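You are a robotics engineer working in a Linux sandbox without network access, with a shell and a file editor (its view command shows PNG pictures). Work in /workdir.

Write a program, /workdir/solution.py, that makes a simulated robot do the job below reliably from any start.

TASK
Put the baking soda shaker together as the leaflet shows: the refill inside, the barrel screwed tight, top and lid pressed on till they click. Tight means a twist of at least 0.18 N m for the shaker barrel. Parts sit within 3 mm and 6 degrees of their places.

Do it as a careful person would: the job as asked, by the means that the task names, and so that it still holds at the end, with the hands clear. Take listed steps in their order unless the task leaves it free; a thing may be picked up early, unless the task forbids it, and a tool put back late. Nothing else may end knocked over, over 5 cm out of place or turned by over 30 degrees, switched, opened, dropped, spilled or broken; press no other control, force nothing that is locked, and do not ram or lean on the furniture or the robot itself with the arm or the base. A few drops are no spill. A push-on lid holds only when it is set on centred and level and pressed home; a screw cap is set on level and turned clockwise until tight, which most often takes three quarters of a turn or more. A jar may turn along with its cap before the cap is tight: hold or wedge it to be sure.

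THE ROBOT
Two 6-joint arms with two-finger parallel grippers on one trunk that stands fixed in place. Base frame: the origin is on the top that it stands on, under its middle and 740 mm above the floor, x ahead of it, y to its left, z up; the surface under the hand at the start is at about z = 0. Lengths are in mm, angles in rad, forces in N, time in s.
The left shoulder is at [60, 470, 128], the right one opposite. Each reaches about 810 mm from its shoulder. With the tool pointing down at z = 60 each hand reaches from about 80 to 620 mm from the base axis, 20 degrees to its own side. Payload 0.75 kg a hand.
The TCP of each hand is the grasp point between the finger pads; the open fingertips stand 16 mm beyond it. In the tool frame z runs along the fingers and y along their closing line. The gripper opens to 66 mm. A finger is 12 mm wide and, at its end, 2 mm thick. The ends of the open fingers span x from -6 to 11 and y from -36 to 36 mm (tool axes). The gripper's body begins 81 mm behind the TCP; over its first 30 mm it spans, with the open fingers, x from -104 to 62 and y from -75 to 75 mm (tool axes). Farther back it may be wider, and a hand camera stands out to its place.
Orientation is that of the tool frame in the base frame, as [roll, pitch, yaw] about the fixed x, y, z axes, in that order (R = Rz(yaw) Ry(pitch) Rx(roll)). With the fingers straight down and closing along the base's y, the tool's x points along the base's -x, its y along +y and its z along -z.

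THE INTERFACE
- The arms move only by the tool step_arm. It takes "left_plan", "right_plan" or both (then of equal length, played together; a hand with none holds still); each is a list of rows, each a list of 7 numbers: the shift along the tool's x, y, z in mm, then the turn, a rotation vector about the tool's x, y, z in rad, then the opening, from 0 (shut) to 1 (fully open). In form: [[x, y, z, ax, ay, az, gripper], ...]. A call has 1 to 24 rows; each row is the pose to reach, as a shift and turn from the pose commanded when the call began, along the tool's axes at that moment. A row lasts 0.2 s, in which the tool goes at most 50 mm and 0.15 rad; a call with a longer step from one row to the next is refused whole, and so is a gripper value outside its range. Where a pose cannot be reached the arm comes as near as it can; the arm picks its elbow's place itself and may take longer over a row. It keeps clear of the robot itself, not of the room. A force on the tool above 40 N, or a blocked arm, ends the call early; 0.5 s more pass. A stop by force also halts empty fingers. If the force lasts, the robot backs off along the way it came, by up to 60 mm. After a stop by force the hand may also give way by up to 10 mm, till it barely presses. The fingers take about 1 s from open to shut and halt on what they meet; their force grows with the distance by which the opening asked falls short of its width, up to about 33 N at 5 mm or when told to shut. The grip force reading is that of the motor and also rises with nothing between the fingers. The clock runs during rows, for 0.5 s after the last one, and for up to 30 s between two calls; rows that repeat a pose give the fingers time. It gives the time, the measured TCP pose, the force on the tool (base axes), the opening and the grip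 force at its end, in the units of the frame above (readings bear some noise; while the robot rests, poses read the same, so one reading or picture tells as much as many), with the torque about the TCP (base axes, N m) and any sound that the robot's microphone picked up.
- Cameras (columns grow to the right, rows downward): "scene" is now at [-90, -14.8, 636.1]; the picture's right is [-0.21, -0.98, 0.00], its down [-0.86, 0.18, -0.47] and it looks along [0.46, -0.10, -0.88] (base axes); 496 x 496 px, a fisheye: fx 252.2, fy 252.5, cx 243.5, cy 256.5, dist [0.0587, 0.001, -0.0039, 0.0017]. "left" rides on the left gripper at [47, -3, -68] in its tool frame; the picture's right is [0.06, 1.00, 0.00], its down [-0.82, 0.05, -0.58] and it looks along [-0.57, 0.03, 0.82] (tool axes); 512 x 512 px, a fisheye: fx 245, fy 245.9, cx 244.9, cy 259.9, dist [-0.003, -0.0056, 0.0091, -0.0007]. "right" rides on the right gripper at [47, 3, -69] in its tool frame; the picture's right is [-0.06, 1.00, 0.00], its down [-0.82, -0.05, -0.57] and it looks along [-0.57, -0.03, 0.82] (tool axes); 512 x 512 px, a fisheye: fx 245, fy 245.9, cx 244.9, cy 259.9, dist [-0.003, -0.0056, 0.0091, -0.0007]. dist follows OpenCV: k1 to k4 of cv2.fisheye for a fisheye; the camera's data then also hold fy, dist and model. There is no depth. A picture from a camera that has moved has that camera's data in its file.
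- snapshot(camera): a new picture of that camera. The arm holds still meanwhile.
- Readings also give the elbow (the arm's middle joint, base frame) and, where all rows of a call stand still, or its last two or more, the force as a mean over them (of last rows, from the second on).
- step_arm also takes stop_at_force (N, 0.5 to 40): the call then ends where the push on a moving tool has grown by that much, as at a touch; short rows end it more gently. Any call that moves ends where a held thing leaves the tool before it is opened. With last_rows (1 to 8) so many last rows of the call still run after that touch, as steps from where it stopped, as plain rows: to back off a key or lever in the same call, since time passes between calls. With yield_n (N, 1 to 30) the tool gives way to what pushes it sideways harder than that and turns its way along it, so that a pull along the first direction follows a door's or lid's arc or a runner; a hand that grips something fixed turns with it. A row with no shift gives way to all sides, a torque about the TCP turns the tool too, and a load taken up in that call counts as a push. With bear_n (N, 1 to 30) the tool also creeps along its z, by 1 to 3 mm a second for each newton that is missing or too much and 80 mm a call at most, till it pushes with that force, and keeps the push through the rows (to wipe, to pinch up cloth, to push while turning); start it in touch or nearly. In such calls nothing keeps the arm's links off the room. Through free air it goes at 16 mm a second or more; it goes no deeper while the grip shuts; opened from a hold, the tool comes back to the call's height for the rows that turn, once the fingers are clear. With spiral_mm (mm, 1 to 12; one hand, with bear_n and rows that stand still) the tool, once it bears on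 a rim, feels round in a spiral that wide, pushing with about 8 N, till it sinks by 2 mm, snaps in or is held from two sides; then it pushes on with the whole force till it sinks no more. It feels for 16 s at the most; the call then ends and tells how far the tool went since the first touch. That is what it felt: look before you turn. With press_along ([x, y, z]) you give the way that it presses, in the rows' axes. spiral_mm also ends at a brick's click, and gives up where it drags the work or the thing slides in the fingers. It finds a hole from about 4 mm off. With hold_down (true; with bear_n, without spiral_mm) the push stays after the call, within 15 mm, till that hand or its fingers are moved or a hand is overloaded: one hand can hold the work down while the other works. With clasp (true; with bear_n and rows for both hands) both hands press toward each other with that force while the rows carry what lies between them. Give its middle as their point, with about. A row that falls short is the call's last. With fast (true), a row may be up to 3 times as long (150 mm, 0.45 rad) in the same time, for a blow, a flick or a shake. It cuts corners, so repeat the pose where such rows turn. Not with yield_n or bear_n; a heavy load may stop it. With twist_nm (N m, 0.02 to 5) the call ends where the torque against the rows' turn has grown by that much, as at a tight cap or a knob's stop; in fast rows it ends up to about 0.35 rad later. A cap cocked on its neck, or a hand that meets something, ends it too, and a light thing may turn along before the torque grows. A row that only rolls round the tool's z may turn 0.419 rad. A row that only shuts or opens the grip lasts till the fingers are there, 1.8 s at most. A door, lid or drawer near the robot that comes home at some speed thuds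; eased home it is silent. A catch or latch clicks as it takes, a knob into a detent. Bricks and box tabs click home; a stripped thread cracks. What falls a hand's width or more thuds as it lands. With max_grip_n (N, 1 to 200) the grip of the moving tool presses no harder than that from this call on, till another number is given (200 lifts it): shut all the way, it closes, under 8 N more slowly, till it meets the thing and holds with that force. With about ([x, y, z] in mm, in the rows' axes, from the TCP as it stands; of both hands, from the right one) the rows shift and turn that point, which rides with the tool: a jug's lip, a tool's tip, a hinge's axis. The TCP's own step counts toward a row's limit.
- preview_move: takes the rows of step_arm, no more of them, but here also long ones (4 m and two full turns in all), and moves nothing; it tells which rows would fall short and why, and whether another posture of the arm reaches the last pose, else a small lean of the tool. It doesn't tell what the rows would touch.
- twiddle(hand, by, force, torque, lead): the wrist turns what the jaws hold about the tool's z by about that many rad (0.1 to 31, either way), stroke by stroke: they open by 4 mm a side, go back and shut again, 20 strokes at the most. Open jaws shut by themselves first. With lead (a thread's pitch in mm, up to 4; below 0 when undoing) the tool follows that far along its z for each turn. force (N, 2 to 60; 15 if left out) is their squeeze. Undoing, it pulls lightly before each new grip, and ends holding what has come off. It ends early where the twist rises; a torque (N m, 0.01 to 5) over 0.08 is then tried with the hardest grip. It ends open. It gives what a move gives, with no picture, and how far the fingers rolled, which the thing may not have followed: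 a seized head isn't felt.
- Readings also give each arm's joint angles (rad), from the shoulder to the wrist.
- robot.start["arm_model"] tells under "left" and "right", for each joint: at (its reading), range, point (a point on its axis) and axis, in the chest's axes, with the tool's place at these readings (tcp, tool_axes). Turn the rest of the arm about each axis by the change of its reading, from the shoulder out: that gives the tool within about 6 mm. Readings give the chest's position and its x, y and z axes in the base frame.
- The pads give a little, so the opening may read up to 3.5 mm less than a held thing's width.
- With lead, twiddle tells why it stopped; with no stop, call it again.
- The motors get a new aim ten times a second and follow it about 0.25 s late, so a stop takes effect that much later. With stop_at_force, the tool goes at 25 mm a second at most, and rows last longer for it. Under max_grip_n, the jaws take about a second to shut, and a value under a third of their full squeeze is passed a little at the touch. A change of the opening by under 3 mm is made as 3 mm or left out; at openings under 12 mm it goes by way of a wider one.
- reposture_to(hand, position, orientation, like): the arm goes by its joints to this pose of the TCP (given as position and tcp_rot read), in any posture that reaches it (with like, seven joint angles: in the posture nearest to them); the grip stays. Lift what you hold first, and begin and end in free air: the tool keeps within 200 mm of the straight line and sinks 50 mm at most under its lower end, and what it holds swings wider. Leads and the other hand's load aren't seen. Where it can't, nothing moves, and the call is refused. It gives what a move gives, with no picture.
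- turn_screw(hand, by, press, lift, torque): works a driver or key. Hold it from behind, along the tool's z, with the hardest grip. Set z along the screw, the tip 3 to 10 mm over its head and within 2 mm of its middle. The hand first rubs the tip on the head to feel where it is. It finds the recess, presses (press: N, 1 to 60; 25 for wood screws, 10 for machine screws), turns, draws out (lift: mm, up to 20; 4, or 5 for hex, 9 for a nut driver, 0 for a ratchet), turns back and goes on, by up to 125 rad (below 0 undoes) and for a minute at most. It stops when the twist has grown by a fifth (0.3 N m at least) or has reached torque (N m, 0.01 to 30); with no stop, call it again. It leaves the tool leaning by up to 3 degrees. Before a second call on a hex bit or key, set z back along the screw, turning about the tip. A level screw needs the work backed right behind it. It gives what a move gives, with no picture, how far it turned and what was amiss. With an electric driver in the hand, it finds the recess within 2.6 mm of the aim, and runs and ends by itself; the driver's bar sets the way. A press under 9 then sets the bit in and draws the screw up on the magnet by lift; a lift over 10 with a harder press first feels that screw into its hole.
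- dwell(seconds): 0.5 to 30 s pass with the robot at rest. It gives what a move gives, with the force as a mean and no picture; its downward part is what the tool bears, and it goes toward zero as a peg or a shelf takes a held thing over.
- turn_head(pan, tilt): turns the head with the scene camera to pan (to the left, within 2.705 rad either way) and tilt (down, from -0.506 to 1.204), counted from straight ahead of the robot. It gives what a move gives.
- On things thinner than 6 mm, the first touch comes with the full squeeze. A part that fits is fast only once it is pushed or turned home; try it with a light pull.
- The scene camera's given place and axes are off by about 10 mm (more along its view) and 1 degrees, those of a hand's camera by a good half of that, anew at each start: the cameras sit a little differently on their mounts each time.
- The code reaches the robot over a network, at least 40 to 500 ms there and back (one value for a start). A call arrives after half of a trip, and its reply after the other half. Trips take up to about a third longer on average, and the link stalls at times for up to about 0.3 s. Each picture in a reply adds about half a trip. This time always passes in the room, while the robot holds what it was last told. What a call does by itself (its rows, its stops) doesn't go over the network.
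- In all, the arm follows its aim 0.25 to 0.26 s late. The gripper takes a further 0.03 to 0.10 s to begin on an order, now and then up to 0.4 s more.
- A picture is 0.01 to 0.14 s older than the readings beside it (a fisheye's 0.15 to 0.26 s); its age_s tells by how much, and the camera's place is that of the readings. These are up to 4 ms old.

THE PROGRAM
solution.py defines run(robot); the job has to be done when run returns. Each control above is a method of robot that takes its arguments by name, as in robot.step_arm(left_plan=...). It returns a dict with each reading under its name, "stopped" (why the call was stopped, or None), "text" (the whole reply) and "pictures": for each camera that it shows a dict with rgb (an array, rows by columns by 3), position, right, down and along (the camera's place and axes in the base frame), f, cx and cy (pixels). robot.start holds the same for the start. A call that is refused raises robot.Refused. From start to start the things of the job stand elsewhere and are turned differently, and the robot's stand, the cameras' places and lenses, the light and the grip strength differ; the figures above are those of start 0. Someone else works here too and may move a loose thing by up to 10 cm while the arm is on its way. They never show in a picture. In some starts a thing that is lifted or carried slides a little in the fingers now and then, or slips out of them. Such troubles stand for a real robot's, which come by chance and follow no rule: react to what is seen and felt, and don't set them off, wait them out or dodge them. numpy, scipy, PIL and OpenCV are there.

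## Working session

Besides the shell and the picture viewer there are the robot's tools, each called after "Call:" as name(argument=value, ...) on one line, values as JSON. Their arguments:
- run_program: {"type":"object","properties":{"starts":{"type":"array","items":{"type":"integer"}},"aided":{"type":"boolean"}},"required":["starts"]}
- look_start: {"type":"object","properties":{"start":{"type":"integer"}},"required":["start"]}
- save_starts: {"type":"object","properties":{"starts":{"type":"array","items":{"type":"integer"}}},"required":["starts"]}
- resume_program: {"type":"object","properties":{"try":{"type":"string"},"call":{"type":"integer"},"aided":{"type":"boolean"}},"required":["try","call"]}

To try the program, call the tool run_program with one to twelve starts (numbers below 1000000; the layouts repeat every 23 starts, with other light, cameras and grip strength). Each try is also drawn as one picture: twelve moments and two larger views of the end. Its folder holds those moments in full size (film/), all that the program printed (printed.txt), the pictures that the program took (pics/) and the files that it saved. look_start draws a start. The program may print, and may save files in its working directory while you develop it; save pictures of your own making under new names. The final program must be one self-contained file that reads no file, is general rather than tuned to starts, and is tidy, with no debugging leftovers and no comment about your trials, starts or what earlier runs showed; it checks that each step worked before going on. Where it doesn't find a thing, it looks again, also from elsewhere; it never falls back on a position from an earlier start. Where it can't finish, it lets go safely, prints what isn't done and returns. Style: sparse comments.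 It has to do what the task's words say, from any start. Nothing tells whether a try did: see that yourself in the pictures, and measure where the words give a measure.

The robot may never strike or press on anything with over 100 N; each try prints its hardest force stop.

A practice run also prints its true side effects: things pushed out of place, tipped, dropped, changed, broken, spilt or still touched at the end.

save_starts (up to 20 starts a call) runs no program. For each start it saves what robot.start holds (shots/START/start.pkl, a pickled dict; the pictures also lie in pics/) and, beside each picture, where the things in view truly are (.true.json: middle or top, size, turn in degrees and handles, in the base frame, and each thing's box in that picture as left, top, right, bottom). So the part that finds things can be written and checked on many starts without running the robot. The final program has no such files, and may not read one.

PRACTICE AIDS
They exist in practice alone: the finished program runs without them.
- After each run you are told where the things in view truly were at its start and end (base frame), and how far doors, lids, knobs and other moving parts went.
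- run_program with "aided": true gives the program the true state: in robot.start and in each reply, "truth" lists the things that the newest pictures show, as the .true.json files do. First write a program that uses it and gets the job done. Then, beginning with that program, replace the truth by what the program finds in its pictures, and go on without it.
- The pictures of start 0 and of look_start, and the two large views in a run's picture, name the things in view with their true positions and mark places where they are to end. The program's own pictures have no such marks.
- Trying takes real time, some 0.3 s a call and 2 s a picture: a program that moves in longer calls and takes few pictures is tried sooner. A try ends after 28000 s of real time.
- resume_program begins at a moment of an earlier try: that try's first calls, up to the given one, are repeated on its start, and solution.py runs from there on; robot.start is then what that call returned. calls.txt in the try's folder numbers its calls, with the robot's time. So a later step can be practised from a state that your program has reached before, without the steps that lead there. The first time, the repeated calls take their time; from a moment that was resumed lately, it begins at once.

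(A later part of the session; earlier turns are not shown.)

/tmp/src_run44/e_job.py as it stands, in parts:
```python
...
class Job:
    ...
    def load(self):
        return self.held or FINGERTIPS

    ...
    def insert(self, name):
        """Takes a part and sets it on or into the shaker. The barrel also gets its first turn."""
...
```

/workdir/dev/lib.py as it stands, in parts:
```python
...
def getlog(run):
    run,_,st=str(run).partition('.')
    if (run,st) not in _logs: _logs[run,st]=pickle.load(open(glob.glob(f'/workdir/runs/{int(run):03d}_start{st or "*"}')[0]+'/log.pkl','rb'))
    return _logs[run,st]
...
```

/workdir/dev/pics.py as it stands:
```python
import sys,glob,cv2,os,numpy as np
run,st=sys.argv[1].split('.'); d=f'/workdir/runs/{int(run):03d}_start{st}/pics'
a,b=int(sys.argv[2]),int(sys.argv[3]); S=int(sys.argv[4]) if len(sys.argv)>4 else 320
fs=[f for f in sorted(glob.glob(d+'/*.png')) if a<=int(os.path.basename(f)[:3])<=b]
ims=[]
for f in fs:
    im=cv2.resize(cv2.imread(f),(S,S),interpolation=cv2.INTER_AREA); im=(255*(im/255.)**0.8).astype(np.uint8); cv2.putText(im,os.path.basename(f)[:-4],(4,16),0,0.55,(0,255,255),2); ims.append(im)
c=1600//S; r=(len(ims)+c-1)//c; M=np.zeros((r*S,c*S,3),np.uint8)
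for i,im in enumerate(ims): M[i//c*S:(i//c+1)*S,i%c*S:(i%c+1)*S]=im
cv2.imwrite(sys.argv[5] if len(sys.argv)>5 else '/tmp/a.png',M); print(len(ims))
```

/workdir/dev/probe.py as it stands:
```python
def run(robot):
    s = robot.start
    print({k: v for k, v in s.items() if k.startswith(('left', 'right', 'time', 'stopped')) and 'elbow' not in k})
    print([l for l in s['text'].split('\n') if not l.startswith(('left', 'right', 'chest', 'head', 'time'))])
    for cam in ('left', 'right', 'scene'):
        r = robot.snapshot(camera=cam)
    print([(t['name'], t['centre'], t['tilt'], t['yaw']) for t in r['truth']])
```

Call:
resume_program(try="044_start109", call=211, aided=true)

```text
start 109: the program ran to its end; ended at 286 s after 3 calls; force stops 0; side effects: sh barrel is still touched; picture: runs/046_start109/film.png
truly, at the start (base frame, mm): shaker cup middle [297.0, 128.0, 38.0], turned -170.0 degrees; baking soda refill middle [201.0, 96.0, 50.0], turned 71.0 degrees; shaker seal middle [207.0, 324.0, 13.0], turned 52.0 degrees; grip band middle [218.0, -153.0, 23.0], turned -114.0 degrees; lump sieve middle [40.0, -102.0, 8.0], turned -148.0 degrees; shaker barrel middle [311.0, 405.0, 38.0], turned 20.0 degrees; sprinkler top middle [293.0, -356.0, 25.0], turned 36.0 degrees; shaker lid middle [139.0, -66.0, 12.0], turned -157.0 degrees; shaker board middle [358.0, 10.0, 5.0], turned -90.0 degrees; shaker leaflet middle [677.0, 30.0, 133.0], turned -90.0 degrees
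truly, at the end (base frame, mm): shaker cup middle [265.0, 3.0, 38.0], turned 180.0 degrees; baking soda refill middle [266.0, 3.0, 55.0], turned 172.0 degrees; grip band middle [218.0, -153.0, 23.0], turned -114.0 degrees; lump sieve middle [40.0, -102.0, 8.0], turned -148.0 degrees; shaker barrel middle [265.0, 3.0, 87.0], turned 113.0 degrees; sprinkler top middle [293.0, -356.0, 25.0], turned 36.0 degrees; shaker lid middle [139.0, -66.0, 12.0], turned -157.0 degrees; shaker board middle [358.0, 11.0, 5.0], turned -90.0 degrees; shaker leaflet middle [677.0, 30.0, 133.0], turned -90.0 degrees
{'stopped': None, 'time_s': 285.9, 'left_position': [261.7, 7.2, 87.5], 'left_tcp_rot': [3.115, 0.031, -0.66], 'left_ft_force': [1.3, -4.0, -1.5], 'left_ft_torque': [0.01, -0.1, 0.02], 'left_width': 57.4, 'left_grip_force': 32.2, 'left_joint angles': [1.145, 0.578, 0.0, 1.192, 0.038, 1.386, -2.665], 'right_position': [294.3, -473.7, 230.0], 'right_tcp_rot': [-3.104, -0.011, -3.108], 'right_ft_force': [0.1, -0.3, -0.2], 'right_ft_torque': [0.0, 0.03, 0.0], 'right_width': 66.1, 'right_grip_force': 0.1, 'right_joint angles': [0.017, -0.407, 0.0, 1.969, -0.038, 1.59, -0.017], "left joints allow a turn about the tool's z of": [0.349, -5.585]}
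[]
[('shaker cup', [265.0, 3.0, 38.0], 0, 180.0), ('baking soda refill', [266.0, 3.0, 55.0], 0, 172.0), ('grip band', [218.0, -153.0, 23.0], 0, -114.0), ('lump sieve', [40.0, -102.0, 8.0], 0, -148.0), ('shaker barrel', [265.0, 3.0, 87.0], 0, 113.0), ('sprinkler top', [293.0, -356.0, 25.0], 0, 36.0), ('shaker lid', [139.0, -66.0, 12.0], 14, -157.0), ('shaker board', [358.0, 11.0, 5.0], 0, -90.0), ('shaker leaflet', [677.0, 30.0, 133.0], 0, -90.0)]
```

Call:
resume_program(try="044_start109", call=213, aided=true)

```text
start 109: the program ran to its end; ended at 293 s after 3 calls; force stops 0; side effects: sh barrel is still touched; picture: runs/047_start109/film.png
truly, at the start (base frame, mm): shaker cup middle [297.0, 128.0, 38.0], turned -170.0 degrees; baking soda refill middle [201.0, 96.0, 50.0], turned 71.0 degrees; shaker seal middle [207.0, 324.0, 13.0], turned 52.0 degrees; grip band middle [218.0, -153.0, 23.0], turned -114.0 degrees; lump sieve middle [40.0, -102.0, 8.0], turned -148.0 degrees; shaker barrel middle [311.0, 405.0, 38.0], turned 20.0 degrees; sprinkler top middle [293.0, -356.0, 25.0], turned 36.0 degrees; shaker lid middle [139.0, -66.0, 12.0], turned -157.0 degrees; shaker board middle [358.0, 10.0, 5.0], turned -90.0 degrees; shaker leaflet middle [677.0, 30.0, 133.0], turned -90.0 degrees
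truly, at the end (base frame, mm): shaker cup middle [252.0, 33.0, 39.0], turned -114.0 degrees; baking soda refill middle [252.0, 34.0, 56.0], turned -122.0 degrees; grip band middle [218.0, -153.0, 23.0], turned -114.0 degrees; lump sieve middle [40.0, -102.0, 8.0], turned -148.0 degrees; shaker barrel middle [251.0, 33.0, 88.0], turned -179.0 degrees; sprinkler top middle [293.0, -356.0, 25.0], turned 36.0 degrees; shaker lid middle [139.0, -66.0, 12.0], turned -157.0 degrees; shaker board middle [358.0, 11.0, 5.0], turned -90.0 degrees; shaker leaflet middle [677.0, 30.0, 133.0], turned -90.0 degrees
{'stopped': None, 'time_s': 292.4, 'left_position': [269.7, 10.3, 88.7], 'left_tcp_rot': [-3.121, -0.028, 2.622], 'left_ft_force': [0.6, 2.6, -2.0], 'left_ft_torque': [-0.16, -0.12, -0.07], 'left_width': 66.1, 'left_grip_force': 0.0, 'left_joint angles': [1.129, 0.578, 0.0, 1.19, 0.033, 1.388, 0.602], 'right_position': [294.3, -473.7, 230.0], 'right_tcp_rot': [-3.104, -0.011, -3.108], 'right_ft_force': [0.1, -0.3, -0.2], 'right_ft_torque': [0.0, 0.03, 0.0], 'right_width': 66.1, 'right_grip_force': 0.1, 'right_joint angles': [0.017, -0.407, 0.0, 1.969, -0.038, 1.59, -0.017], "left joints allow a turn about the tool's z of": [3.665, -2.443]}
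[]
[('shaker cup', [252.0, 33.0, 39.0], 1, -114.0), ('baking soda refill', [252.0, 34.0, 56.0], 1, -122.0), ('grip band', [218.0, -153.0, 23.0], 0, -114.0), ('lump sieve', [40.0, -102.0, 8.0], 0, -148.0), ('shaker barrel', [251.0, 33.0, 88.0], 1, -179.0), ('sprinkler top', [293.0, -356.0, 25.0], 0, 36.0), ('shaker lid', [139.0, -66.0, 12.0], 14, -157.0), ('shaker board', [358.0, 11.0, 5.0], 0, -90.0), ('shaker leaflet', [677.0, 30.0, 133.0], 0, -90.0)]
```

```bash
cd /workdir; python3 - <<'EOF'
import sys; sys.path.insert(0,'/workdir/dev')
from lib import *
np.set_printoptions(precision=2)
import os
for d in sorted(glob.glob('runs/04[35]_start*')):
    log=pickle.load(open(d+'/log.pkl','rb'))
    out=[];last=None
    for e in log:
        if e['kind']=='call' and 'twist_nm' in e['args']:
            side=[k for k in e['args'] if k.endswith('_plan')][0][:-5]
            w=e['reply'][side+'_width']
            if last is None or e['call']>last+1: out.append(w)
            last=e['call']
    print(os.path.basename(d),out)
EOF
```

```text
043_start100 [51.3, 51.3, 50.7]
043_start101 [51.0, 51.0, 51.0, 51.0]
043_start102 [51.4, 51.8, 51.8]
043_start103 [51.4, 51.4, 51.6, 50.9]
043_start92 [51.0, 51.8, 51.8]
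043_start93 [51.2, 51.5, 51.8]
043_start94 [51.2, 51.5, 51.5]
043_start95 [50.7, 51.1, 56.8]
043_start96 [51.6, 51.6, 51.0]
043_start97 [51.5, 50.8, 50.8]
043_start98 [51.4, 51.6, 51.4]
043_start99 [51.1, 51.4, 51.4]
045_start105 []
045_start109 [51.2, 57.4, 50.7]
045_start110 [51.4, 51.7, 51.0]
045_start111 [51.5, 51.8, 56.8]
```

```bash
cd /workdir; python3 dev/pics.py 44.110 118 180 400; sed -n '105,140p' runs/044_start110/calls.txt | paste - - - -
```

```text
14
105 129.4 s snapshot	106 130.4 s step_arm	107 131.1 s step_arm	108 131.9 s step_arm
109 131.9 s snapshot	110 133.9 s step_arm	111 134.7 s step_arm	112 134.7 s snapshot
113 135.7 s step_arm	114 136.5 s step_arm	115 136.5 s snapshot	116 139.1 s step_arm
117 139.8 s step_arm	118 141.7 s step_arm	119 141.8 s snapshot	120 144.2 s step_arm
121 145.4 s step_arm	122 146.1 s step_arm	123 149.5 s step_arm	124 150.3 s step_arm
125 151.0 s reposture_to	126 152.1 s turn_head	127 152.1 s snapshot	128 158.9 s step_arm
129 159.7 s step_arm	130 159.7 s snapshot	131 160.9 s step_arm	132 164.0 s step_arm
133 164.8 s step_arm	134 165.6 s reposture_to	135 167.0 s turn_head	136 167.1 s snapshot
137 170.9 s reposture_to	138 174.1 s step_arm	139 174.9 s step_arm	140 174.9 s snapshot
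```

View /tmp/a.png

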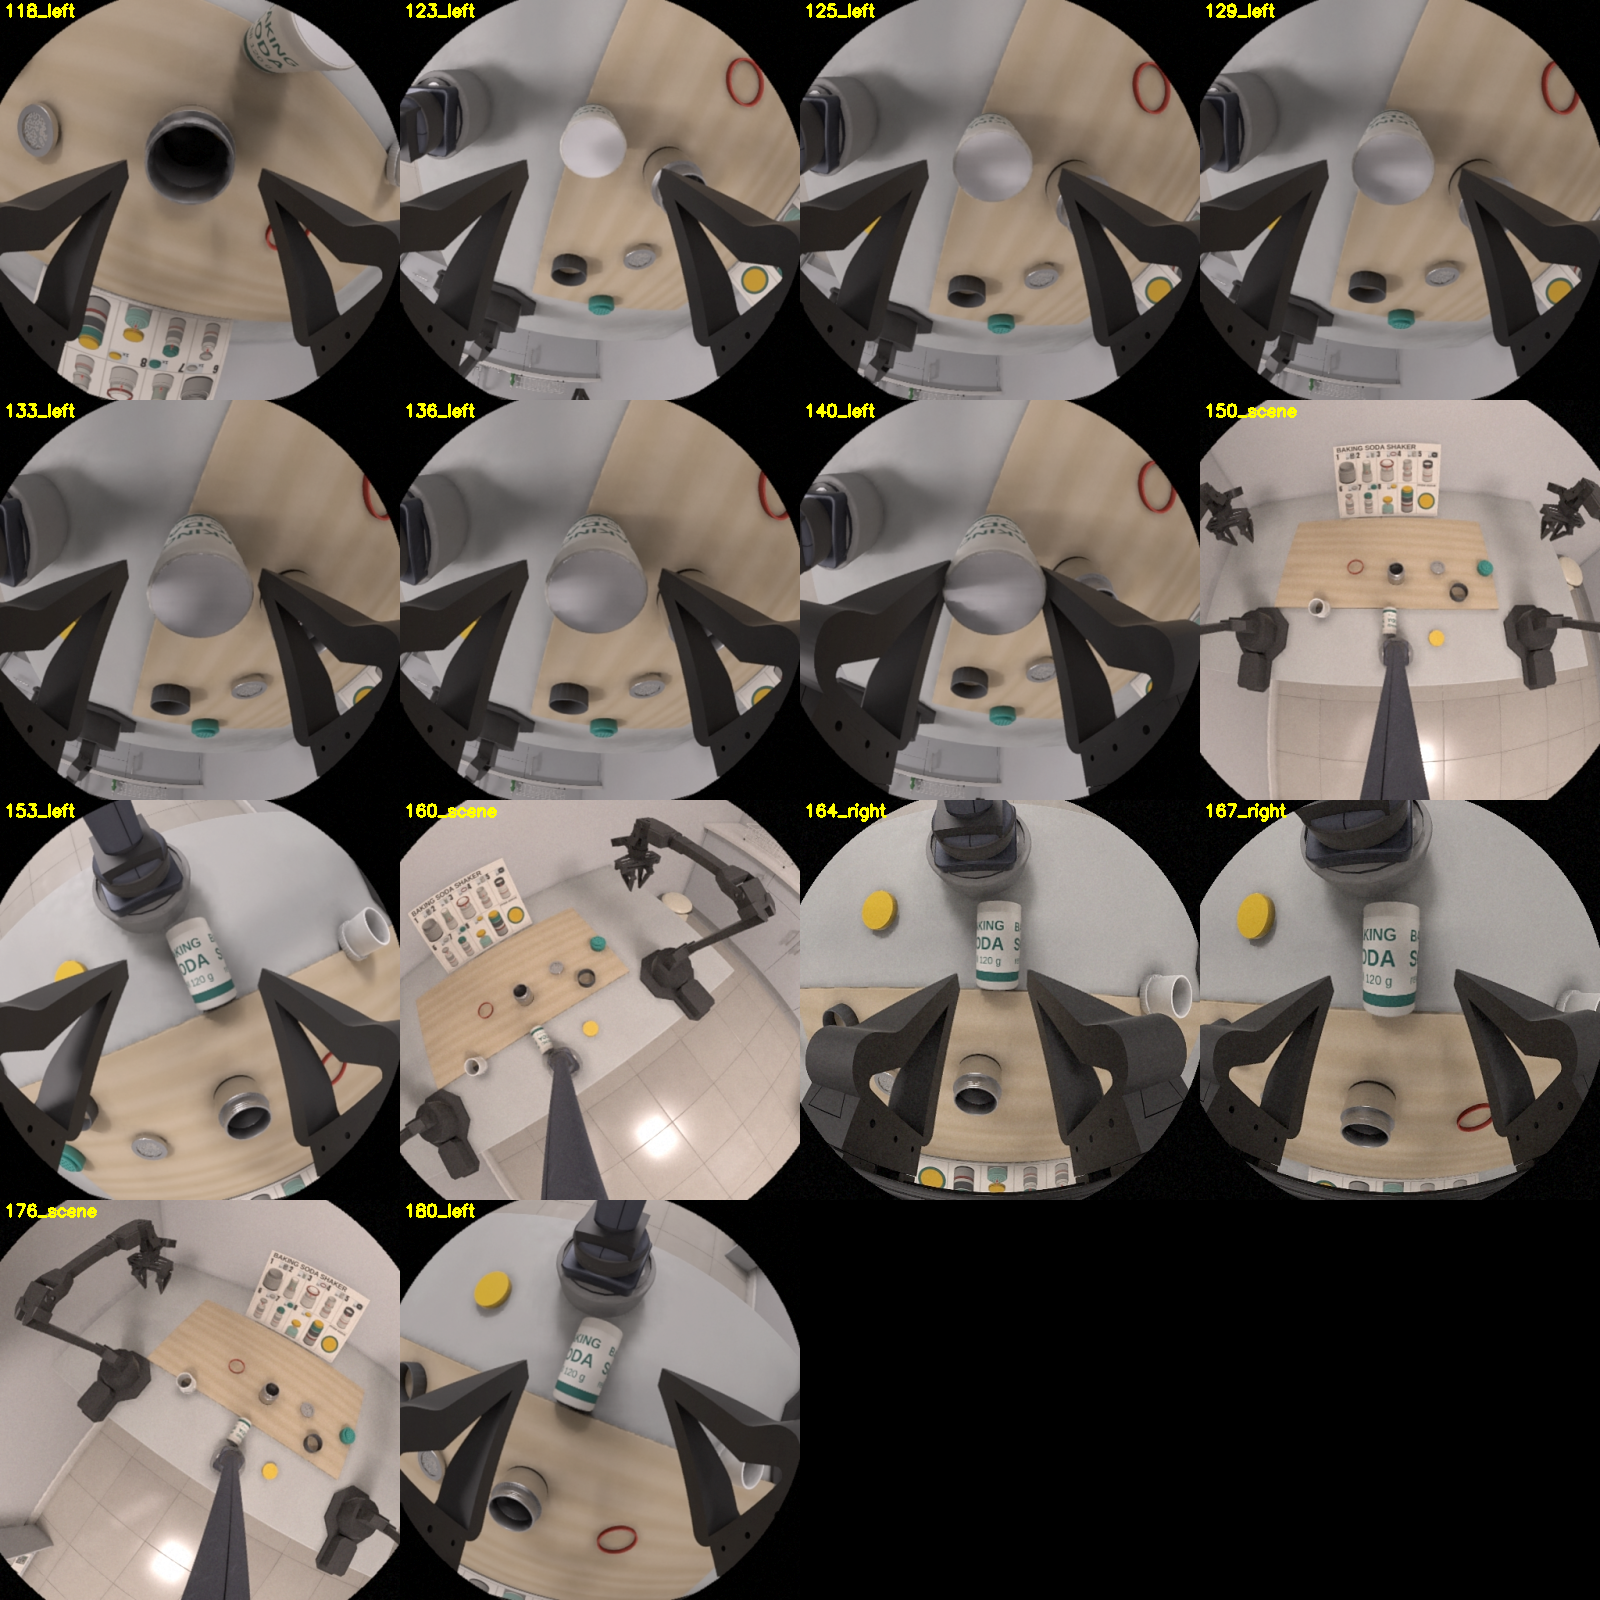

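```bash
cd /workdir; for s in $(seq 104 115); do echo "$s: $(ls runs/044_start$s/pics | grep 'scene.png' | sed 's/_scene.png//' | tr '\n' ' ')  | turn_head calls: $(grep turn_head runs/044_start$s/calls.txt | cut -d' ' -f1,2 | tr '\n' ',')"; done
```

```text
104: 000 008 072   | turn_head calls: 6 8.7,57 89.2,
105: 000 008 070 122 145 180 203 214 216 231 233 235   | turn_head calls: 6 5.5,58 69.3,102 129.9,122 158.7,154 191.8,175 220.7,185 237.7,187 242.1,201 258.9,203 264.1,205 268.8,
106: 000 007 073 086 122   | turn_head calls: 6 4.9,61 77.5,72 99.8,103 134.6,
107: 000 008 071 152 432   | turn_head calls: 6 8.6,56 90.1,124 214.1,384 663.2,
108: 000 008 073   | turn_head calls: 6 7.7,58 86.6,
109: 000 008 039 258 262 266 270 274 278   | turn_head calls: 6 6.4,32 39.2,223 310.6,227 315.2,231 319.8,235 324.4,239 329.0,243 333.7,
110: 000 008 069 150 160 176 187 189 191 208 210 212 230 232 234   | turn_head calls: 6 6.0,57 63.4,126 152.1,135 167.0,149 186.2,159 201.9,161 206.9,163 212.6,178 240.9,180 246.0,182 251.4,198 280.5,200 285.7,202 291.1,
111: 000 008 072 108 338 390   | turn_head calls: 6 8.4,58 85.1,88 130.0,296 476.2,345 557.3,
112: 000 008 066   | turn_head calls: 6 6.1,54 67.4,
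113: 000 008 078 316   | turn_head calls: 6 7.0,64 83.8,278 341.6,
114: 000 008 066 101   | turn_head calls: 6 5.3,55 66.1,84 104.2,
115: 000 008 072   | turn_head calls: 6 5.1,59 75.8,
```

Call:
resume_program(try="044_start110", call=120, aided=true)

```text
start 110: the program ran to its end; ended at 144 s after 3 calls; force stops 0; side effects: none; picture: runs/048_start110/film.png
truly, at the start (base frame, mm): shaker cup middle [222.0, 163.0, 38.0], turned 91.0 degrees; baking soda refill middle [168.0, 19.0, 50.0], turned 116.0 degrees; shaker seal middle [313.0, 143.0, 13.0], turned 119.0 degrees; grip band middle [284.0, -58.0, 23.0], turned 113.0 degrees; lump sieve middle [302.0, -148.0, 17.0], turned 133.0 degrees; shaker barrel middle [146.0, 246.0, 36.0], turned -86.0 degrees; sprinkler top middle [304.0, -329.0, 25.0], turned -77.0 degrees; shaker lid middle [53.0, -125.0, 6.0], turned 11.0 degrees; shaker board middle [360.0, 38.0, 5.0], turned -91.0 degrees; shaker leaflet middle [677.0, 30.0, 133.0], turned -90.0 degrees
truly, at the end (base frame, mm): shaker cup middle [267.0, -2.0, 38.0], turned 82.0 degrees; baking soda refill middle [104.0, 20.0, 22.0], turned 89.0 degrees; shaker seal middle [313.0, 143.0, 13.0], turned 119.0 degrees; grip band middle [203.0, -211.0, 23.0], turned 118.0 degrees; lump sieve middle [302.0, -148.0, 17.0], turned 133.0 degrees; shaker barrel middle [146.0, 246.0, 36.0], turned -86.0 degrees; sprinkler top middle [304.0, -329.0, 25.0], turned -77.0 degrees; shaker lid middle [53.0, -125.0, 6.0], turned 11.0 degrees; shaker board middle [360.0, 38.0, 5.0], turned -91.0 degrees
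{'stopped': 'stopped in row 4 (left hand): the held thing left the tool; the commanded pose is now the measured one', 'time_s': 144.2, 'left_position': [170.7, 19.6, 168.1], 'left_tcp_rot': [3.131, -0.021, 1.798], 'left_ft_force': [-0.6, 2.1, -2.0], 'left_ft_torque': [-0.33, 0.03, -0.01], 'left_width': 27.1, 'left_grip_force': 0.0, 'left_joint angles': [1.335, 0.387, 0.0, 1.236, -0.012, 1.539, -0.01], 'right_position': [299.8, -467.0, 230.6], 'right_tcp_rot': [3.112, 0.002, 3.124], 'right_ft_force': [0.3, -0.1, -0.3], 'right_ft_torque': [-0.02, 0.0, 0.01], 'right_width': 35.9, 'right_grip_force': 0.1, 'right_joint angles': [-0.012, -0.394, 0.0, 1.957, 0.03, 1.578, 0.003], "left joints allow a turn about the tool's z of": [2.967, -2.967], 'stopped in row 4 (left hand)': 'the held thing left the tool; the commanded pose is now the measured one'}
['stopped in row 4 (left hand): the held thing left the tool; the commanded pose is now the measured one']
[('shaker cup', [267.0, -2.0, 38.0], 0, 82.0), ('baking soda refill', [104.0, 20.0, 22.0], 90, 89.0), ('shaker seal', [313.0, 143.0, 13.0], 0, 119.0), ('grip band', [203.0, -211.0, 23.0], 0, 118.0), ('lump sieve', [302.0, -148.0, 17.0], 0, 133.0), ('shaker barrel', [146.0, 246.0, 36.0], 15, -86.0), ('sprinkler top', [304.0, -329.0, 25.0], 0, -77.0), ('shaker lid', [53.0, -125.0, 6.0], 0, 11.0), ('shaker board', [360.0, 38.0, 5.0], 0, -91.0)]
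```

```bash
cd /workdir; python3 dev/pics.py 44.111 290 400 266; sed -n '255,350p' runs/044_start111/calls.txt | sed 's/step_arm/./' | paste - - - - - - - -
```

```text
17
255 393.3 s .	256 394.8 s .	257 396.0 s .	258 397.7 s .	259 399.9 s .	260 405.7 s .	261 411.3 s .	262 412.8 s .
263 414.1 s .	264 415.4 s .	265 415.9 s snapshot	266 417.8 s .	267 418.9 s .	268 419.9 s .	269 421.9 s .	270 423.0 s .
271 424.5 s .	272 427.2 s .	273 429.9 s .	274 432.6 s .	275 435.2 s .	276 436.7 s .	277 438.2 s .	278 439.5 s .
279 445.2 s .	280 449.4 s .	281 450.7 s .	282 451.1 s snapshot	283 453.1 s .	284 455.1 s .	285 456.1 s .	286 457.7 s .
287 460.4 s .	288 463.0 s .	289 464.8 s .	290 466.0 s .	291 468.1 s .	292 469.2 s .	293 472.7 s .	294 473.7 s .
295 474.8 s reposture_to	296 476.2 s turn_head	297 476.6 s snapshot	298 481.3 s .	299 482.3 s .	300 482.7 s snapshot	301 486.3 s .	302 492.0 s .
303 493.5 s .	304 494.9 s .	305 496.1 s .	306 496.4 s snapshot	307 498.4 s .	308 499.4 s .	309 500.5 s .	310 502.3 s .
311 503.4 s .	312 505.0 s .	313 506.3 s .	314 507.8 s .	315 509.1 s .	316 511.1 s .	317 513.1 s .	318 518.9 s .
319 520.4 s .	320 521.8 s .	321 522.2 s snapshot	322 527.2 s .	323 528.3 s .	324 529.4 s reposture_to	325 532.2 s .	326 533.4 s .
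327 533.7 s snapshot	328 535.7 s .	329 536.1 s snapshot	330 537.6 s .	331 538.0 s snapshot	332 539.8 s .	333 540.1 s snapshot	334 541.7 s .
335 542.8 s .	336 543.1 s snapshot	337 545.0 s .	338 546.7 s .	339 547.1 s snapshot	340 549.2 s .	341 550.7 s .	342 553.6 s .
343 554.7 s .	344 555.8 s reposture_to	345 557.3 s turn_head	346 557.7 s snapshot	347 561.6 s .	348 562.7 s .	349 563.0 s snapshot	350 565.0 s .
```

View /tmp/a.png

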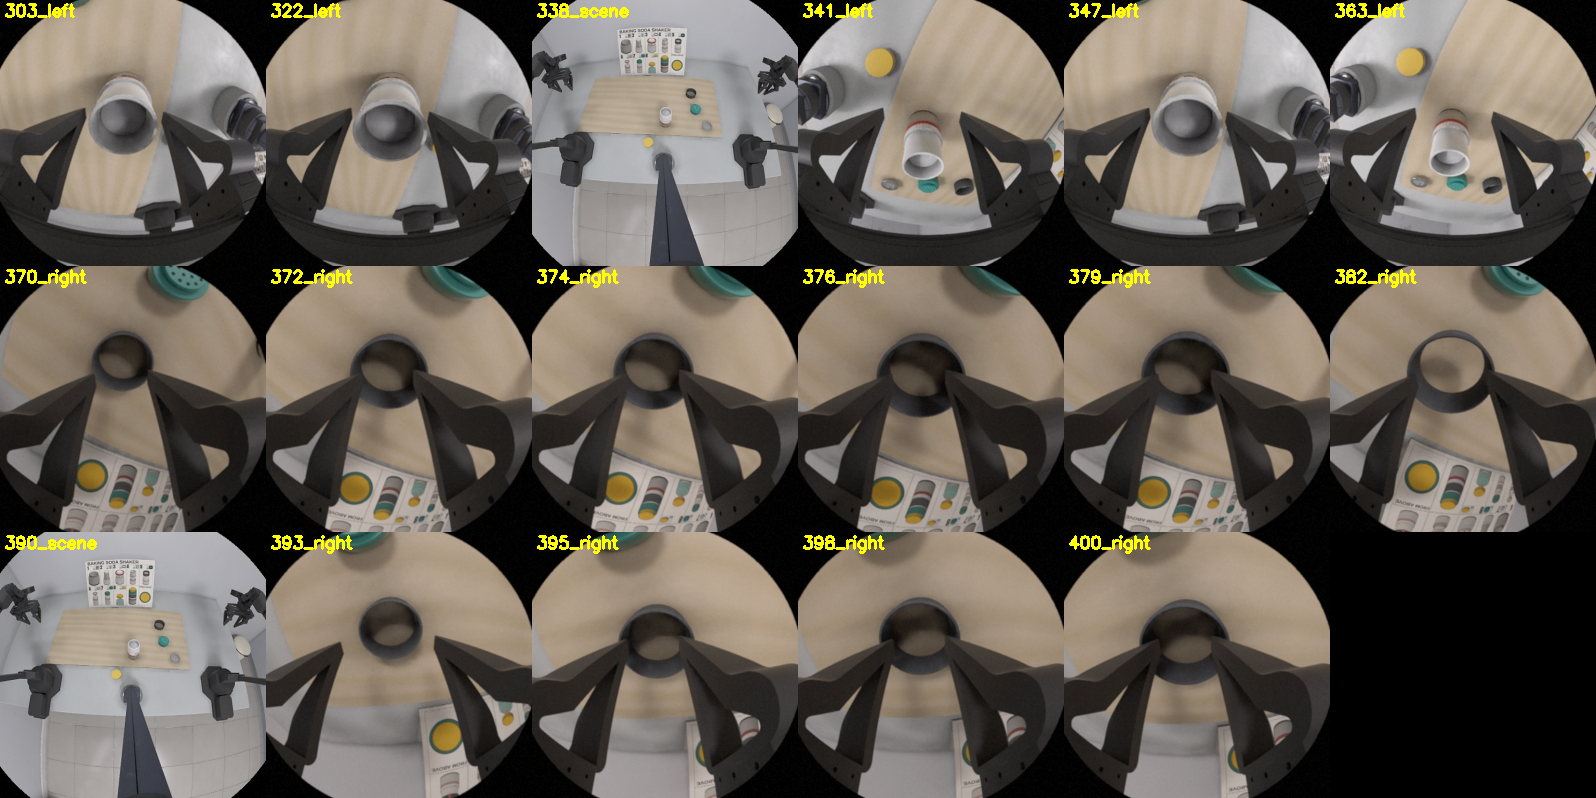

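Call:
resume_program(try="044_start111", call=289, aided=true)

```text
start 111: the program ran to its end; ended at 466 s after 3 calls; force stops 1, the hardest at 68 N; side effects: sh barrel is still touched; picture: runs/049_start111/film.png
truly, at the start (base frame, mm): shaker cup middle [254.0, 125.0, 38.0], turned 15.0 degrees; baking soda refill middle [256.0, 251.0, 50.0], turned 135.0 degrees; shaker seal middle [306.0, 396.0, 13.0], turned -92.0 degrees; grip band middle [280.0, 0.0, 23.0], turned -22.0 degrees; lump sieve middle [197.0, -228.0, 17.0], turned 31.0 degrees; shaker barrel middle [218.0, 374.0, 38.0], turned -32.0 degrees; sprinkler top middle [298.0, -173.0, 25.0], turned 11.0 degrees; shaker lid middle [109.0, 76.0, 6.0], turned -167.0 degrees; shaker board middle [357.0, 84.0, 5.0], turned -92.0 degrees; shaker leaflet middle [677.0, 80.0, 133.0], turned -90.0 degrees
truly, at the end (base frame, mm): shaker cup middle [218.0, -7.0, 38.0], turned 8.0 degrees; baking soda refill middle [218.0, -7.0, 55.0], turned -77.0 degrees; shaker seal middle [218.0, -7.0, 53.0], turned -23.0 degrees; grip band middle [408.0, -157.0, 23.0], turned -42.0 degrees; lump sieve middle [197.0, -228.0, 17.0], turned 31.0 degrees; shaker barrel middle [218.0, -7.0, 86.0], turned 22.0 degrees; sprinkler top middle [298.0, -173.0, 25.0], turned 11.0 degrees; shaker lid middle [109.0, 76.0, 6.0], turned -167.0 degrees; shaker board middle [357.0, 84.0, 5.0], turned -92.0 degrees
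{'stopped': 'stopped in row 5 (left hand): the force on the tool passed its limit at 68 N (the readings are from after the stop); the commanded pose is now the measured one', 'time_s': 464.8, 'left_position': [226.2, -2.1, 85.8], 'left_tcp_rot': [3.098, -0.045, 1.787], 'left_ft_force': [-4.1, 11.0, -0.3], 'left_ft_torque': [-0.37, 0.0, -0.02], 'left_width': 51.5, 'left_grip_force': 28.4, 'left_joint angles': [1.251, 0.583, 0.0, 1.19, -0.049, 1.41, -0.096], 'right_position': [296.8, -473.0, 227.5], 'right_tcp_rot': [-3.114, 0.012, 3.123], 'right_ft_force': [0.0, -0.1, -0.8], 'right_ft_torque': [-0.01, -0.01, 0.02], 'right_width': 36.1, 'right_grip_force': 0.1, 'right_joint angles': [0.012, -0.412, 0.0, 1.983, -0.03, 1.562, 0.03], "left joints allow a turn about the tool's z of": [2.967, -3.142], 'stopped in row 5 (left hand)': 'the force on the tool passed its limit at 68 N (the readings are from after the stop); the commanded pose is now the measured one'}
['stops so far: 1, the hardest at 68 N', 'stopped in row 5 (left hand): the force on the tool passed its limit at 68 N (the readings are from after the stop); the commanded pose is now the measured one']
[('shaker cup', [218.0, -7.0, 38.0], 0, 8.0), ('baking soda refill', [218.0, -7.0, 55.0], 0, -77.0), ('shaker seal', [218.0, -7.0, 53.0], 0, -23.0), ('grip band', [408.0, -157.0, 23.0], 0, -42.0), ('lump sieve', [197.0, -228.0, 17.0], 0, 31.0), ('shaker barrel', [218.0, -7.0, 86.0], 0, 22.0), ('sprinkler top', [298.0, -173.0, 25.0], 0, 11.0), ('shaker lid', [109.0, 76.0, 6.0], 0, -167.0), ('shaker board', [357.0, 84.0, 5.0], 0, -92.0)]
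```

```bash
cd /workdir; grep -h "screw\|torque grew" runs/045_start111/say.txt | cut -c1-200; for d in runs/043_start*; do echo $d; grep -B2 -A1 "torque grew" $d/say.txt | cut -c1-130 | grep -v "torque grew"; done
```

```text
[270 425s v77]   screw 0.49 level 53.51 tilt [-0. -0.] F [ 1.  -3.1 13.2] T [-0.08, 0.17, 0.08]  R(0,0,53.0 t0) T(209,-9,91 t0 y-42) T(209,-9,38 t0 y6)
[271 427s v77]   screw -0.76 level 52.98 tilt [-0.  0.] F [ 0.6 -1.1 11.6] T [0.17, 0.28, 0.13]  R(0,0,53.0 t0) T(209,-9,91 t0 y-113) T(209,-9,38 t0 y6)
[272 430s v77]   screw -2.02 level 52.43 tilt [-0.1 -0.1] F [-0.5  4.5  5.9] T [0.02, -0.07, 0.06]  R(0,0,52.0 t0) T(209,-9,90 t0 y175) T(209,-9,38 t0 y6)
[273 432s v77]   screw -2.71 level 52.33 tilt [-0.1 -0. ] F [ 1.6 -2.4  9. ] T [0.13, 0.05, 0.06]  R(0,1,52.0 t0) T(209,-8,90 t0 y135) T(209,-9,38 t0 y6)
[289 465s v78]   screw 1.47 level 51.61 tilt [0.1 0.1] F [-1.5  1.4 19.6] T [-0.41, -0.08, 0.05]  R(0,0,51.0 t0) T(209,-8,89 t0 y63) T(209,-8,38 t0 y5)
[290 467s v78]   screw 0.22 level 50.97 tilt [0.1 0.1] F [-1.2  2.2 19.3] T [-0.5, -0.01, 0.04]  R(0,0,51.0 t0) T(209,-8,89 t0 y-9) T(209,-8,38 t0 y5)
[291 470s v78]   screw -1.04 level 49.87 tilt [-0. -0.] F [ 2.5 -7.1 24.8] T [0.2, 0.11, 0.07]  R(0,0,50.0 t0) T(209,-8,88 t0 y-81) T(209,-8,38 t0 y5)
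[292 473s v78]   screw -2.3 level 49.28 tilt [-0.2  0.2] F [ 0.6 -4.2 18.9] T [-0.05, -0.04, 0.0]  R(0,0,49.0 t0) T(209,-8,87 t0 y-153) T(209,-8,38 t0 y5)
[293 474s v78]   screw -2.71 level 49.07 tilt [-0.1  0.2] F [-0.3 -1.5 18.1] T [0.01, 0.02, 0.02]  R(0,0,49.0 t0) T(209,-8,87 t0 y-176) T(209,-8,38 t0 y5)
[306 500s v79]   screw 1.55 level 47.84 tilt [ 0.1 -0.3] F [ 0.4 -1.6 18.5] T [-0.19, 0.14, 0.09]  R(0,0,49.0 t0) T(208,-8,87 t0 y122) T(208,-8,38 t0 y5)
[307 502s v79]   screw 0.3 level 47.27 tilt [ 0.1 -0.6] F [ 0.7 -3.8 17.5] T [-0.48, 0.08, 0.11]  R(0,0,48.0 t0) T(208,-7,86 t0 y50) T(208,-7,38 t0 y5)
[308 505s v79]   < step_arm ['stopped in row 6 (left hand): the torque grew by the amount asked; the commanded pose is now the measured one']
[308 505s v79]   screw -0.4 level 45.74 tilt [-0. -0.] F [ 2.4 -6.5  0.7] T [0.16, 0.1, -0.1]  R(0,0,48.0 t0) T(207,-6,86 t0 y11) T(207,-6,38 t0 y-7)
runs/043_start100
[232 333s v66]   screw 1.55 level 49.39 tilt [-0.1  0.2] F [ 1.7 -3.4 22.3] T [-0.06, -0.05, 0.05]    
[233 336s v66]   screw 0.3 level 48.69 tilt [-0.   0.2] F [-0.9 -0.6 22.5] T [0.02, 0.02, 0.06]    
[234 337s v66]   screw 0.16 level 48.68 tilt [-0.1  0.2] F [ 2.  -4.5  2.2] T [0.14, 0.1, -0.09]    
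runs/043_start101
[312 463s v84]   screw 2.77 level 47.85 tilt [-0.2 -0.2] F [ 2.1  8.5 20. ] T [0.1, -0.21, 0.05]    
[318 476s v85]   find barrel 0.68 moved [-0.6 -0.4  1. ] ang 0.52 tool [-1.  -0.3 53.2] 
[325 487s v85]   screw -1.9 level 47.7 tilt [ 0.2 -0.2] F [-1.5 -6.1 -0.4] T [0.24, 0.03, -0.05]    
runs/043_start102
runs/043_start103
[232 365s v62]   screw 2.76 level 48.43 tilt [ 0.1 -0.2] F [ 0.3  1.5 20.1] T [0.04, -0.28, 0.06]    
[238 379s v63]   find barrel 0.63 moved [-0.7  0.2  0.2] ang 0.26 tool [-1.1 -0.7 53.6] 
[243 387s v63]   screw -2.22 level 47.73 tilt [ 0.2 -0.2] F [1.6 4.2 1.8] T [-0.06, -0.18, -0.12]    
runs/043_start92
[268 362s v70]   screw 1.55 level 48.39 tilt [-0.3  0.5] F [-2.5  9.  19.3] T [-0.26, -0.04, 0.09]    
[269 364s v70]   screw 0.3 level 47.39 tilt [-0.2  0.9] F [-0.9  1.6 22.2] T [0.3, 0.07, 0.1]    
[270 365s v70]   screw 0.12 level 45.84 tilt [-0.5  1.2] F [1.3 0.6 0. ] T [0.31, -0.17, -0.09]    
runs/043_start93
[262 359s v71]   screw 1.55 level 48.14 tilt [-0.3  0.5] F [ 0.6 -2.8 22.4] T [-0.2, 0.01, 0.09]    
[263 361s v71]   screw 0.3 level 47.22 tilt [-0.4  0.8] F [-1.2  1.9 20.1] T [-0.03, -0.03, 0.08]    
[264 363s v71]   screw -0.19 level 44.93 tilt [-0.5  0.8] F [-4.   9.  -0.1] T [-0.28, -0.02, -0.04]    
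runs/043_start94
[311 431s v81]   screw 1.54 level 47.43 tilt [-0.3  0.7] F [-2.1  4.  21.1] T [-0.32, -0.02, 0.09]    
[312 434s v81]   screw 0.29 level 46.71 tilt [-0.3  1.1] F [-1.9  5.1 23. ] T [0.09, -0.03, 0.07]    
[313 436s v81]   screw -0.24 level 45.82 tilt [-0.1  1. ] F [-2.8  5.9 -0.5] T [-0.26, -0.07, -0.04]    
runs/043_start95
[248 401s v66]   screw 1.54 level 47.72 tilt [-0.1  0. ] F [-1.6  4.4 15.8] T [-0.48, -0.22, -0.01]    
[249 404s v66]   screw 0.28 level 47.0 tilt [-0.4  0.4] F [-1.7  2.1 17.9] T [-0.12, -0.27, 0.02]    
[250 406s v66]   screw -0.13 level 45.47 tilt [-0.7  0.9] F [-2.3  6.9 -4.5] T [-0.34, 0.02, 0.01]    
runs/043_start96
[225 311s v61]   screw 1.54 level 47.53 tilt [0.1 0.1] F [-1.   2.2 20.4] T [-0.07, -0.2, 0.01]    
[226 314s v61]   screw 0.29 level 46.77 tilt [-0.1  0.4] F [-0.2  1.4 19.8] T [-0.12, 0.04, 0.0]    
[227 316s v61]   screw -0.23 level 46.95 tilt [-0.3  0.3] F [-1.6  6.1 -0.7] T [-0.25, -0.01, -0.04]    
runs/043_start97
runs/043_start98
runs/043_start99
[269 372s v73]   screw 1.54 level 48.19 tilt [-0.1  0.1] F [ 0.   2.2 17.2] T [-0.43, 0.28, 0.11]    
[270 375s v73]   screw 0.29 level 47.68 tilt [-0.1  0.2] F [ 2.1 -5.  21.9] T [0.11, 0.42, 0.17]    
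[271 376s v73]   screw -0.08 level 47.64 tilt [-0.2  0.6] F [-2.6  5.8  0. ] T [-0.35, 0.0, -0.04]    
```

```bash
cd /workdir; python3 - <<'EOF'
import sys; sys.path.insert(0,'/workdir/dev')
from lib import *
np.set_printoptions(precision=3)
log=getlog('45.111')
for e in log:
    if e['kind']=='call' and e['call'] in (305,306,307,308): print(e['call'],{k:v for k,v in e['args'].items() if 'plan' not in k}); print(np.array(e['args']['left_plan']))
EOF
cat > solution.py <<'EOF'
def run(robot):
    s = robot.start
    def show(r): print(r['stopped'], r['time_s'], r['left_position'], r['left_tcp_rot'], r['left_ft_force'], r['left_ft_torque'], r['left_width'], r['left_joint angles'])
    show(s)
    r = robot.step_arm(left_plan=[[0,0,0,0,0,0.14*k-0.012,0] for k in range(1,10)], twist_nm=0.21); show(r)
    r = robot.snapshot(camera='left')
    print([(t['name'], t['centre'], t['tilt'], t['yaw']) for t in r['truth']][:3])
EOF
```

```text
305 {}
[[ 0.122  0.532 -5.195  0.011  0.014 -0.001  0.   ]
 [-3.038  1.085 13.801 -0.007 -0.028 -0.002  0.   ]
 [-6.839  3.194 28.198 -0.018 -0.061  0.     0.   ]]
306 {'twist_nm': 0.21}
[[ 0.003 -0.016  0.002  0.    -0.     0.142  0.   ]
 [ 0.008 -0.031  0.003  0.    -0.     0.282  0.   ]
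 [ 0.015 -0.045  0.004  0.    -0.     0.422  0.   ]
 [ 0.024 -0.057  0.005  0.    -0.     0.562  0.   ]
 [ 0.035 -0.069  0.006  0.001 -0.     0.702  0.   ]
 [ 0.048 -0.079  0.006  0.001 -0.     0.842  0.   ]
 [ 0.062 -0.087  0.006  0.001 -0.     0.982  0.   ]
 [ 0.077 -0.093  0.005  0.001 -0.     1.122  0.   ]
 [ 0.093 -0.097  0.004  0.001  0.     1.262  0.   ]]
307 {'twist_nm': 0.21}
[[ 0.003 -0.016 -0.001  0.     0.     0.135  0.   ]
 [ 0.008 -0.032 -0.003  0.     0.     0.275  0.   ]
 [ 0.016 -0.047 -0.004  0.    -0.     0.415  0.   ]
 [ 0.025 -0.06  -0.006  0.    -0.     0.555  0.   ]
 [ 0.036 -0.073 -0.008  0.001 -0.     0.695  0.   ]
 [ 0.049 -0.084 -0.011  0.001 -0.     0.835  0.   ]
 [ 0.063 -0.093 -0.013  0.001 -0.     0.975  0.   ]
 [ 0.077 -0.1   -0.015  0.001 -0.     1.115  0.   ]
 [ 0.093 -0.105 -0.018  0.001 -0.     1.255  0.   ]]
308 {'twist_nm': 0.21}
[[ 0.002 -0.015 -0.002  0.    -0.     0.129  0.   ]
 [ 0.006 -0.03  -0.005  0.    -0.     0.269  0.   ]
 [ 0.013 -0.045 -0.007  0.    -0.     0.409  0.   ]
 [ 0.021 -0.058 -0.009  0.    -0.     0.549  0.   ]
 [ 0.032 -0.07  -0.011  0.001 -0.     0.689  0.   ]
 [ 0.043 -0.08  -0.012  0.001 -0.     0.829  0.   ]
 [ 0.057 -0.088 -0.014  0.001 -0.     0.969  0.   ]
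 [ 0.071 -0.094 -0.015  0.001 -0.     1.109  0.   ]
 [ 0.087 -0.098 -0.015  0.001 -0.     1.249  0.   ]]
```

Call:
resume_program(try="044_start111", call=288, aided=true)

```text
start 111: the program ran to its end; ended at 465 s after 2 calls; force stops 0; side effects: sh barrel is still touched; picture: runs/050_start111/film.png
truly, at the start (base frame, mm): shaker cup middle [254.0, 125.0, 38.0], turned 15.0 degrees; baking soda refill middle [256.0, 251.0, 50.0], turned 135.0 degrees; shaker seal middle [306.0, 396.0, 13.0], turned -92.0 degrees; grip band middle [280.0, 0.0, 23.0], turned -22.0 degrees; lump sieve middle [197.0, -228.0, 17.0], turned 31.0 degrees; shaker barrel middle [218.0, 374.0, 38.0], turned -32.0 degrees; sprinkler top middle [298.0, -173.0, 25.0], turned 11.0 degrees; shaker lid middle [109.0, 76.0, 6.0], turned -167.0 degrees; shaker board middle [357.0, 84.0, 5.0], turned -92.0 degrees; shaker leaflet middle [677.0, 80.0, 133.0], turned -90.0 degrees
truly, at the end (base frame, mm): shaker cup middle [218.0, -10.0, 38.0], turned 4.0 degrees; baking soda refill middle [218.0, -9.0, 55.0], turned -152.0 degrees; shaker seal middle [218.0, -9.0, 53.0], turned -26.0 degrees; grip band middle [408.0, -157.0, 23.0], turned -42.0 degrees; lump sieve middle [197.0, -228.0, 17.0], turned 31.0 degrees; shaker barrel middle [218.0, -9.0, 86.0], turned 21.0 degrees; sprinkler top middle [298.0, -173.0, 25.0], turned 11.0 degrees; shaker lid middle [109.0, 76.0, 6.0], turned -167.0 degrees; shaker board middle [357.0, 84.0, 5.0], turned -92.0 degrees
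None 463.0 [227.0, -3.0, 86.0] [3.082, -0.023, 2.168] [0.4, -3.1, 21.7] [0.1, 0.37, 0.12] 51.5 [1.251, 0.585, 0.0, 1.189, -0.051, 1.407, 0.286]
stopped in row 5 (left hand): the torque grew by the amount asked; the commanded pose is now the measured one 464.8 [225.5, -3.9, 85.6] [3.096, -0.04, 1.789] [2.3, -6.1, 2.3] [0.3, 0.17, -0.07] 51.5 [1.253, 0.585, 0.0, 1.189, -0.049, 1.405, -0.091]
[('shaker cup', [218.0, -10.0, 38.0], 0, 4.0), ('baking soda refill', [218.0, -9.0, 55.0], 0, -152.0), ('shaker seal', [218.0, -9.0, 53.0], 0, -26.0)]
```

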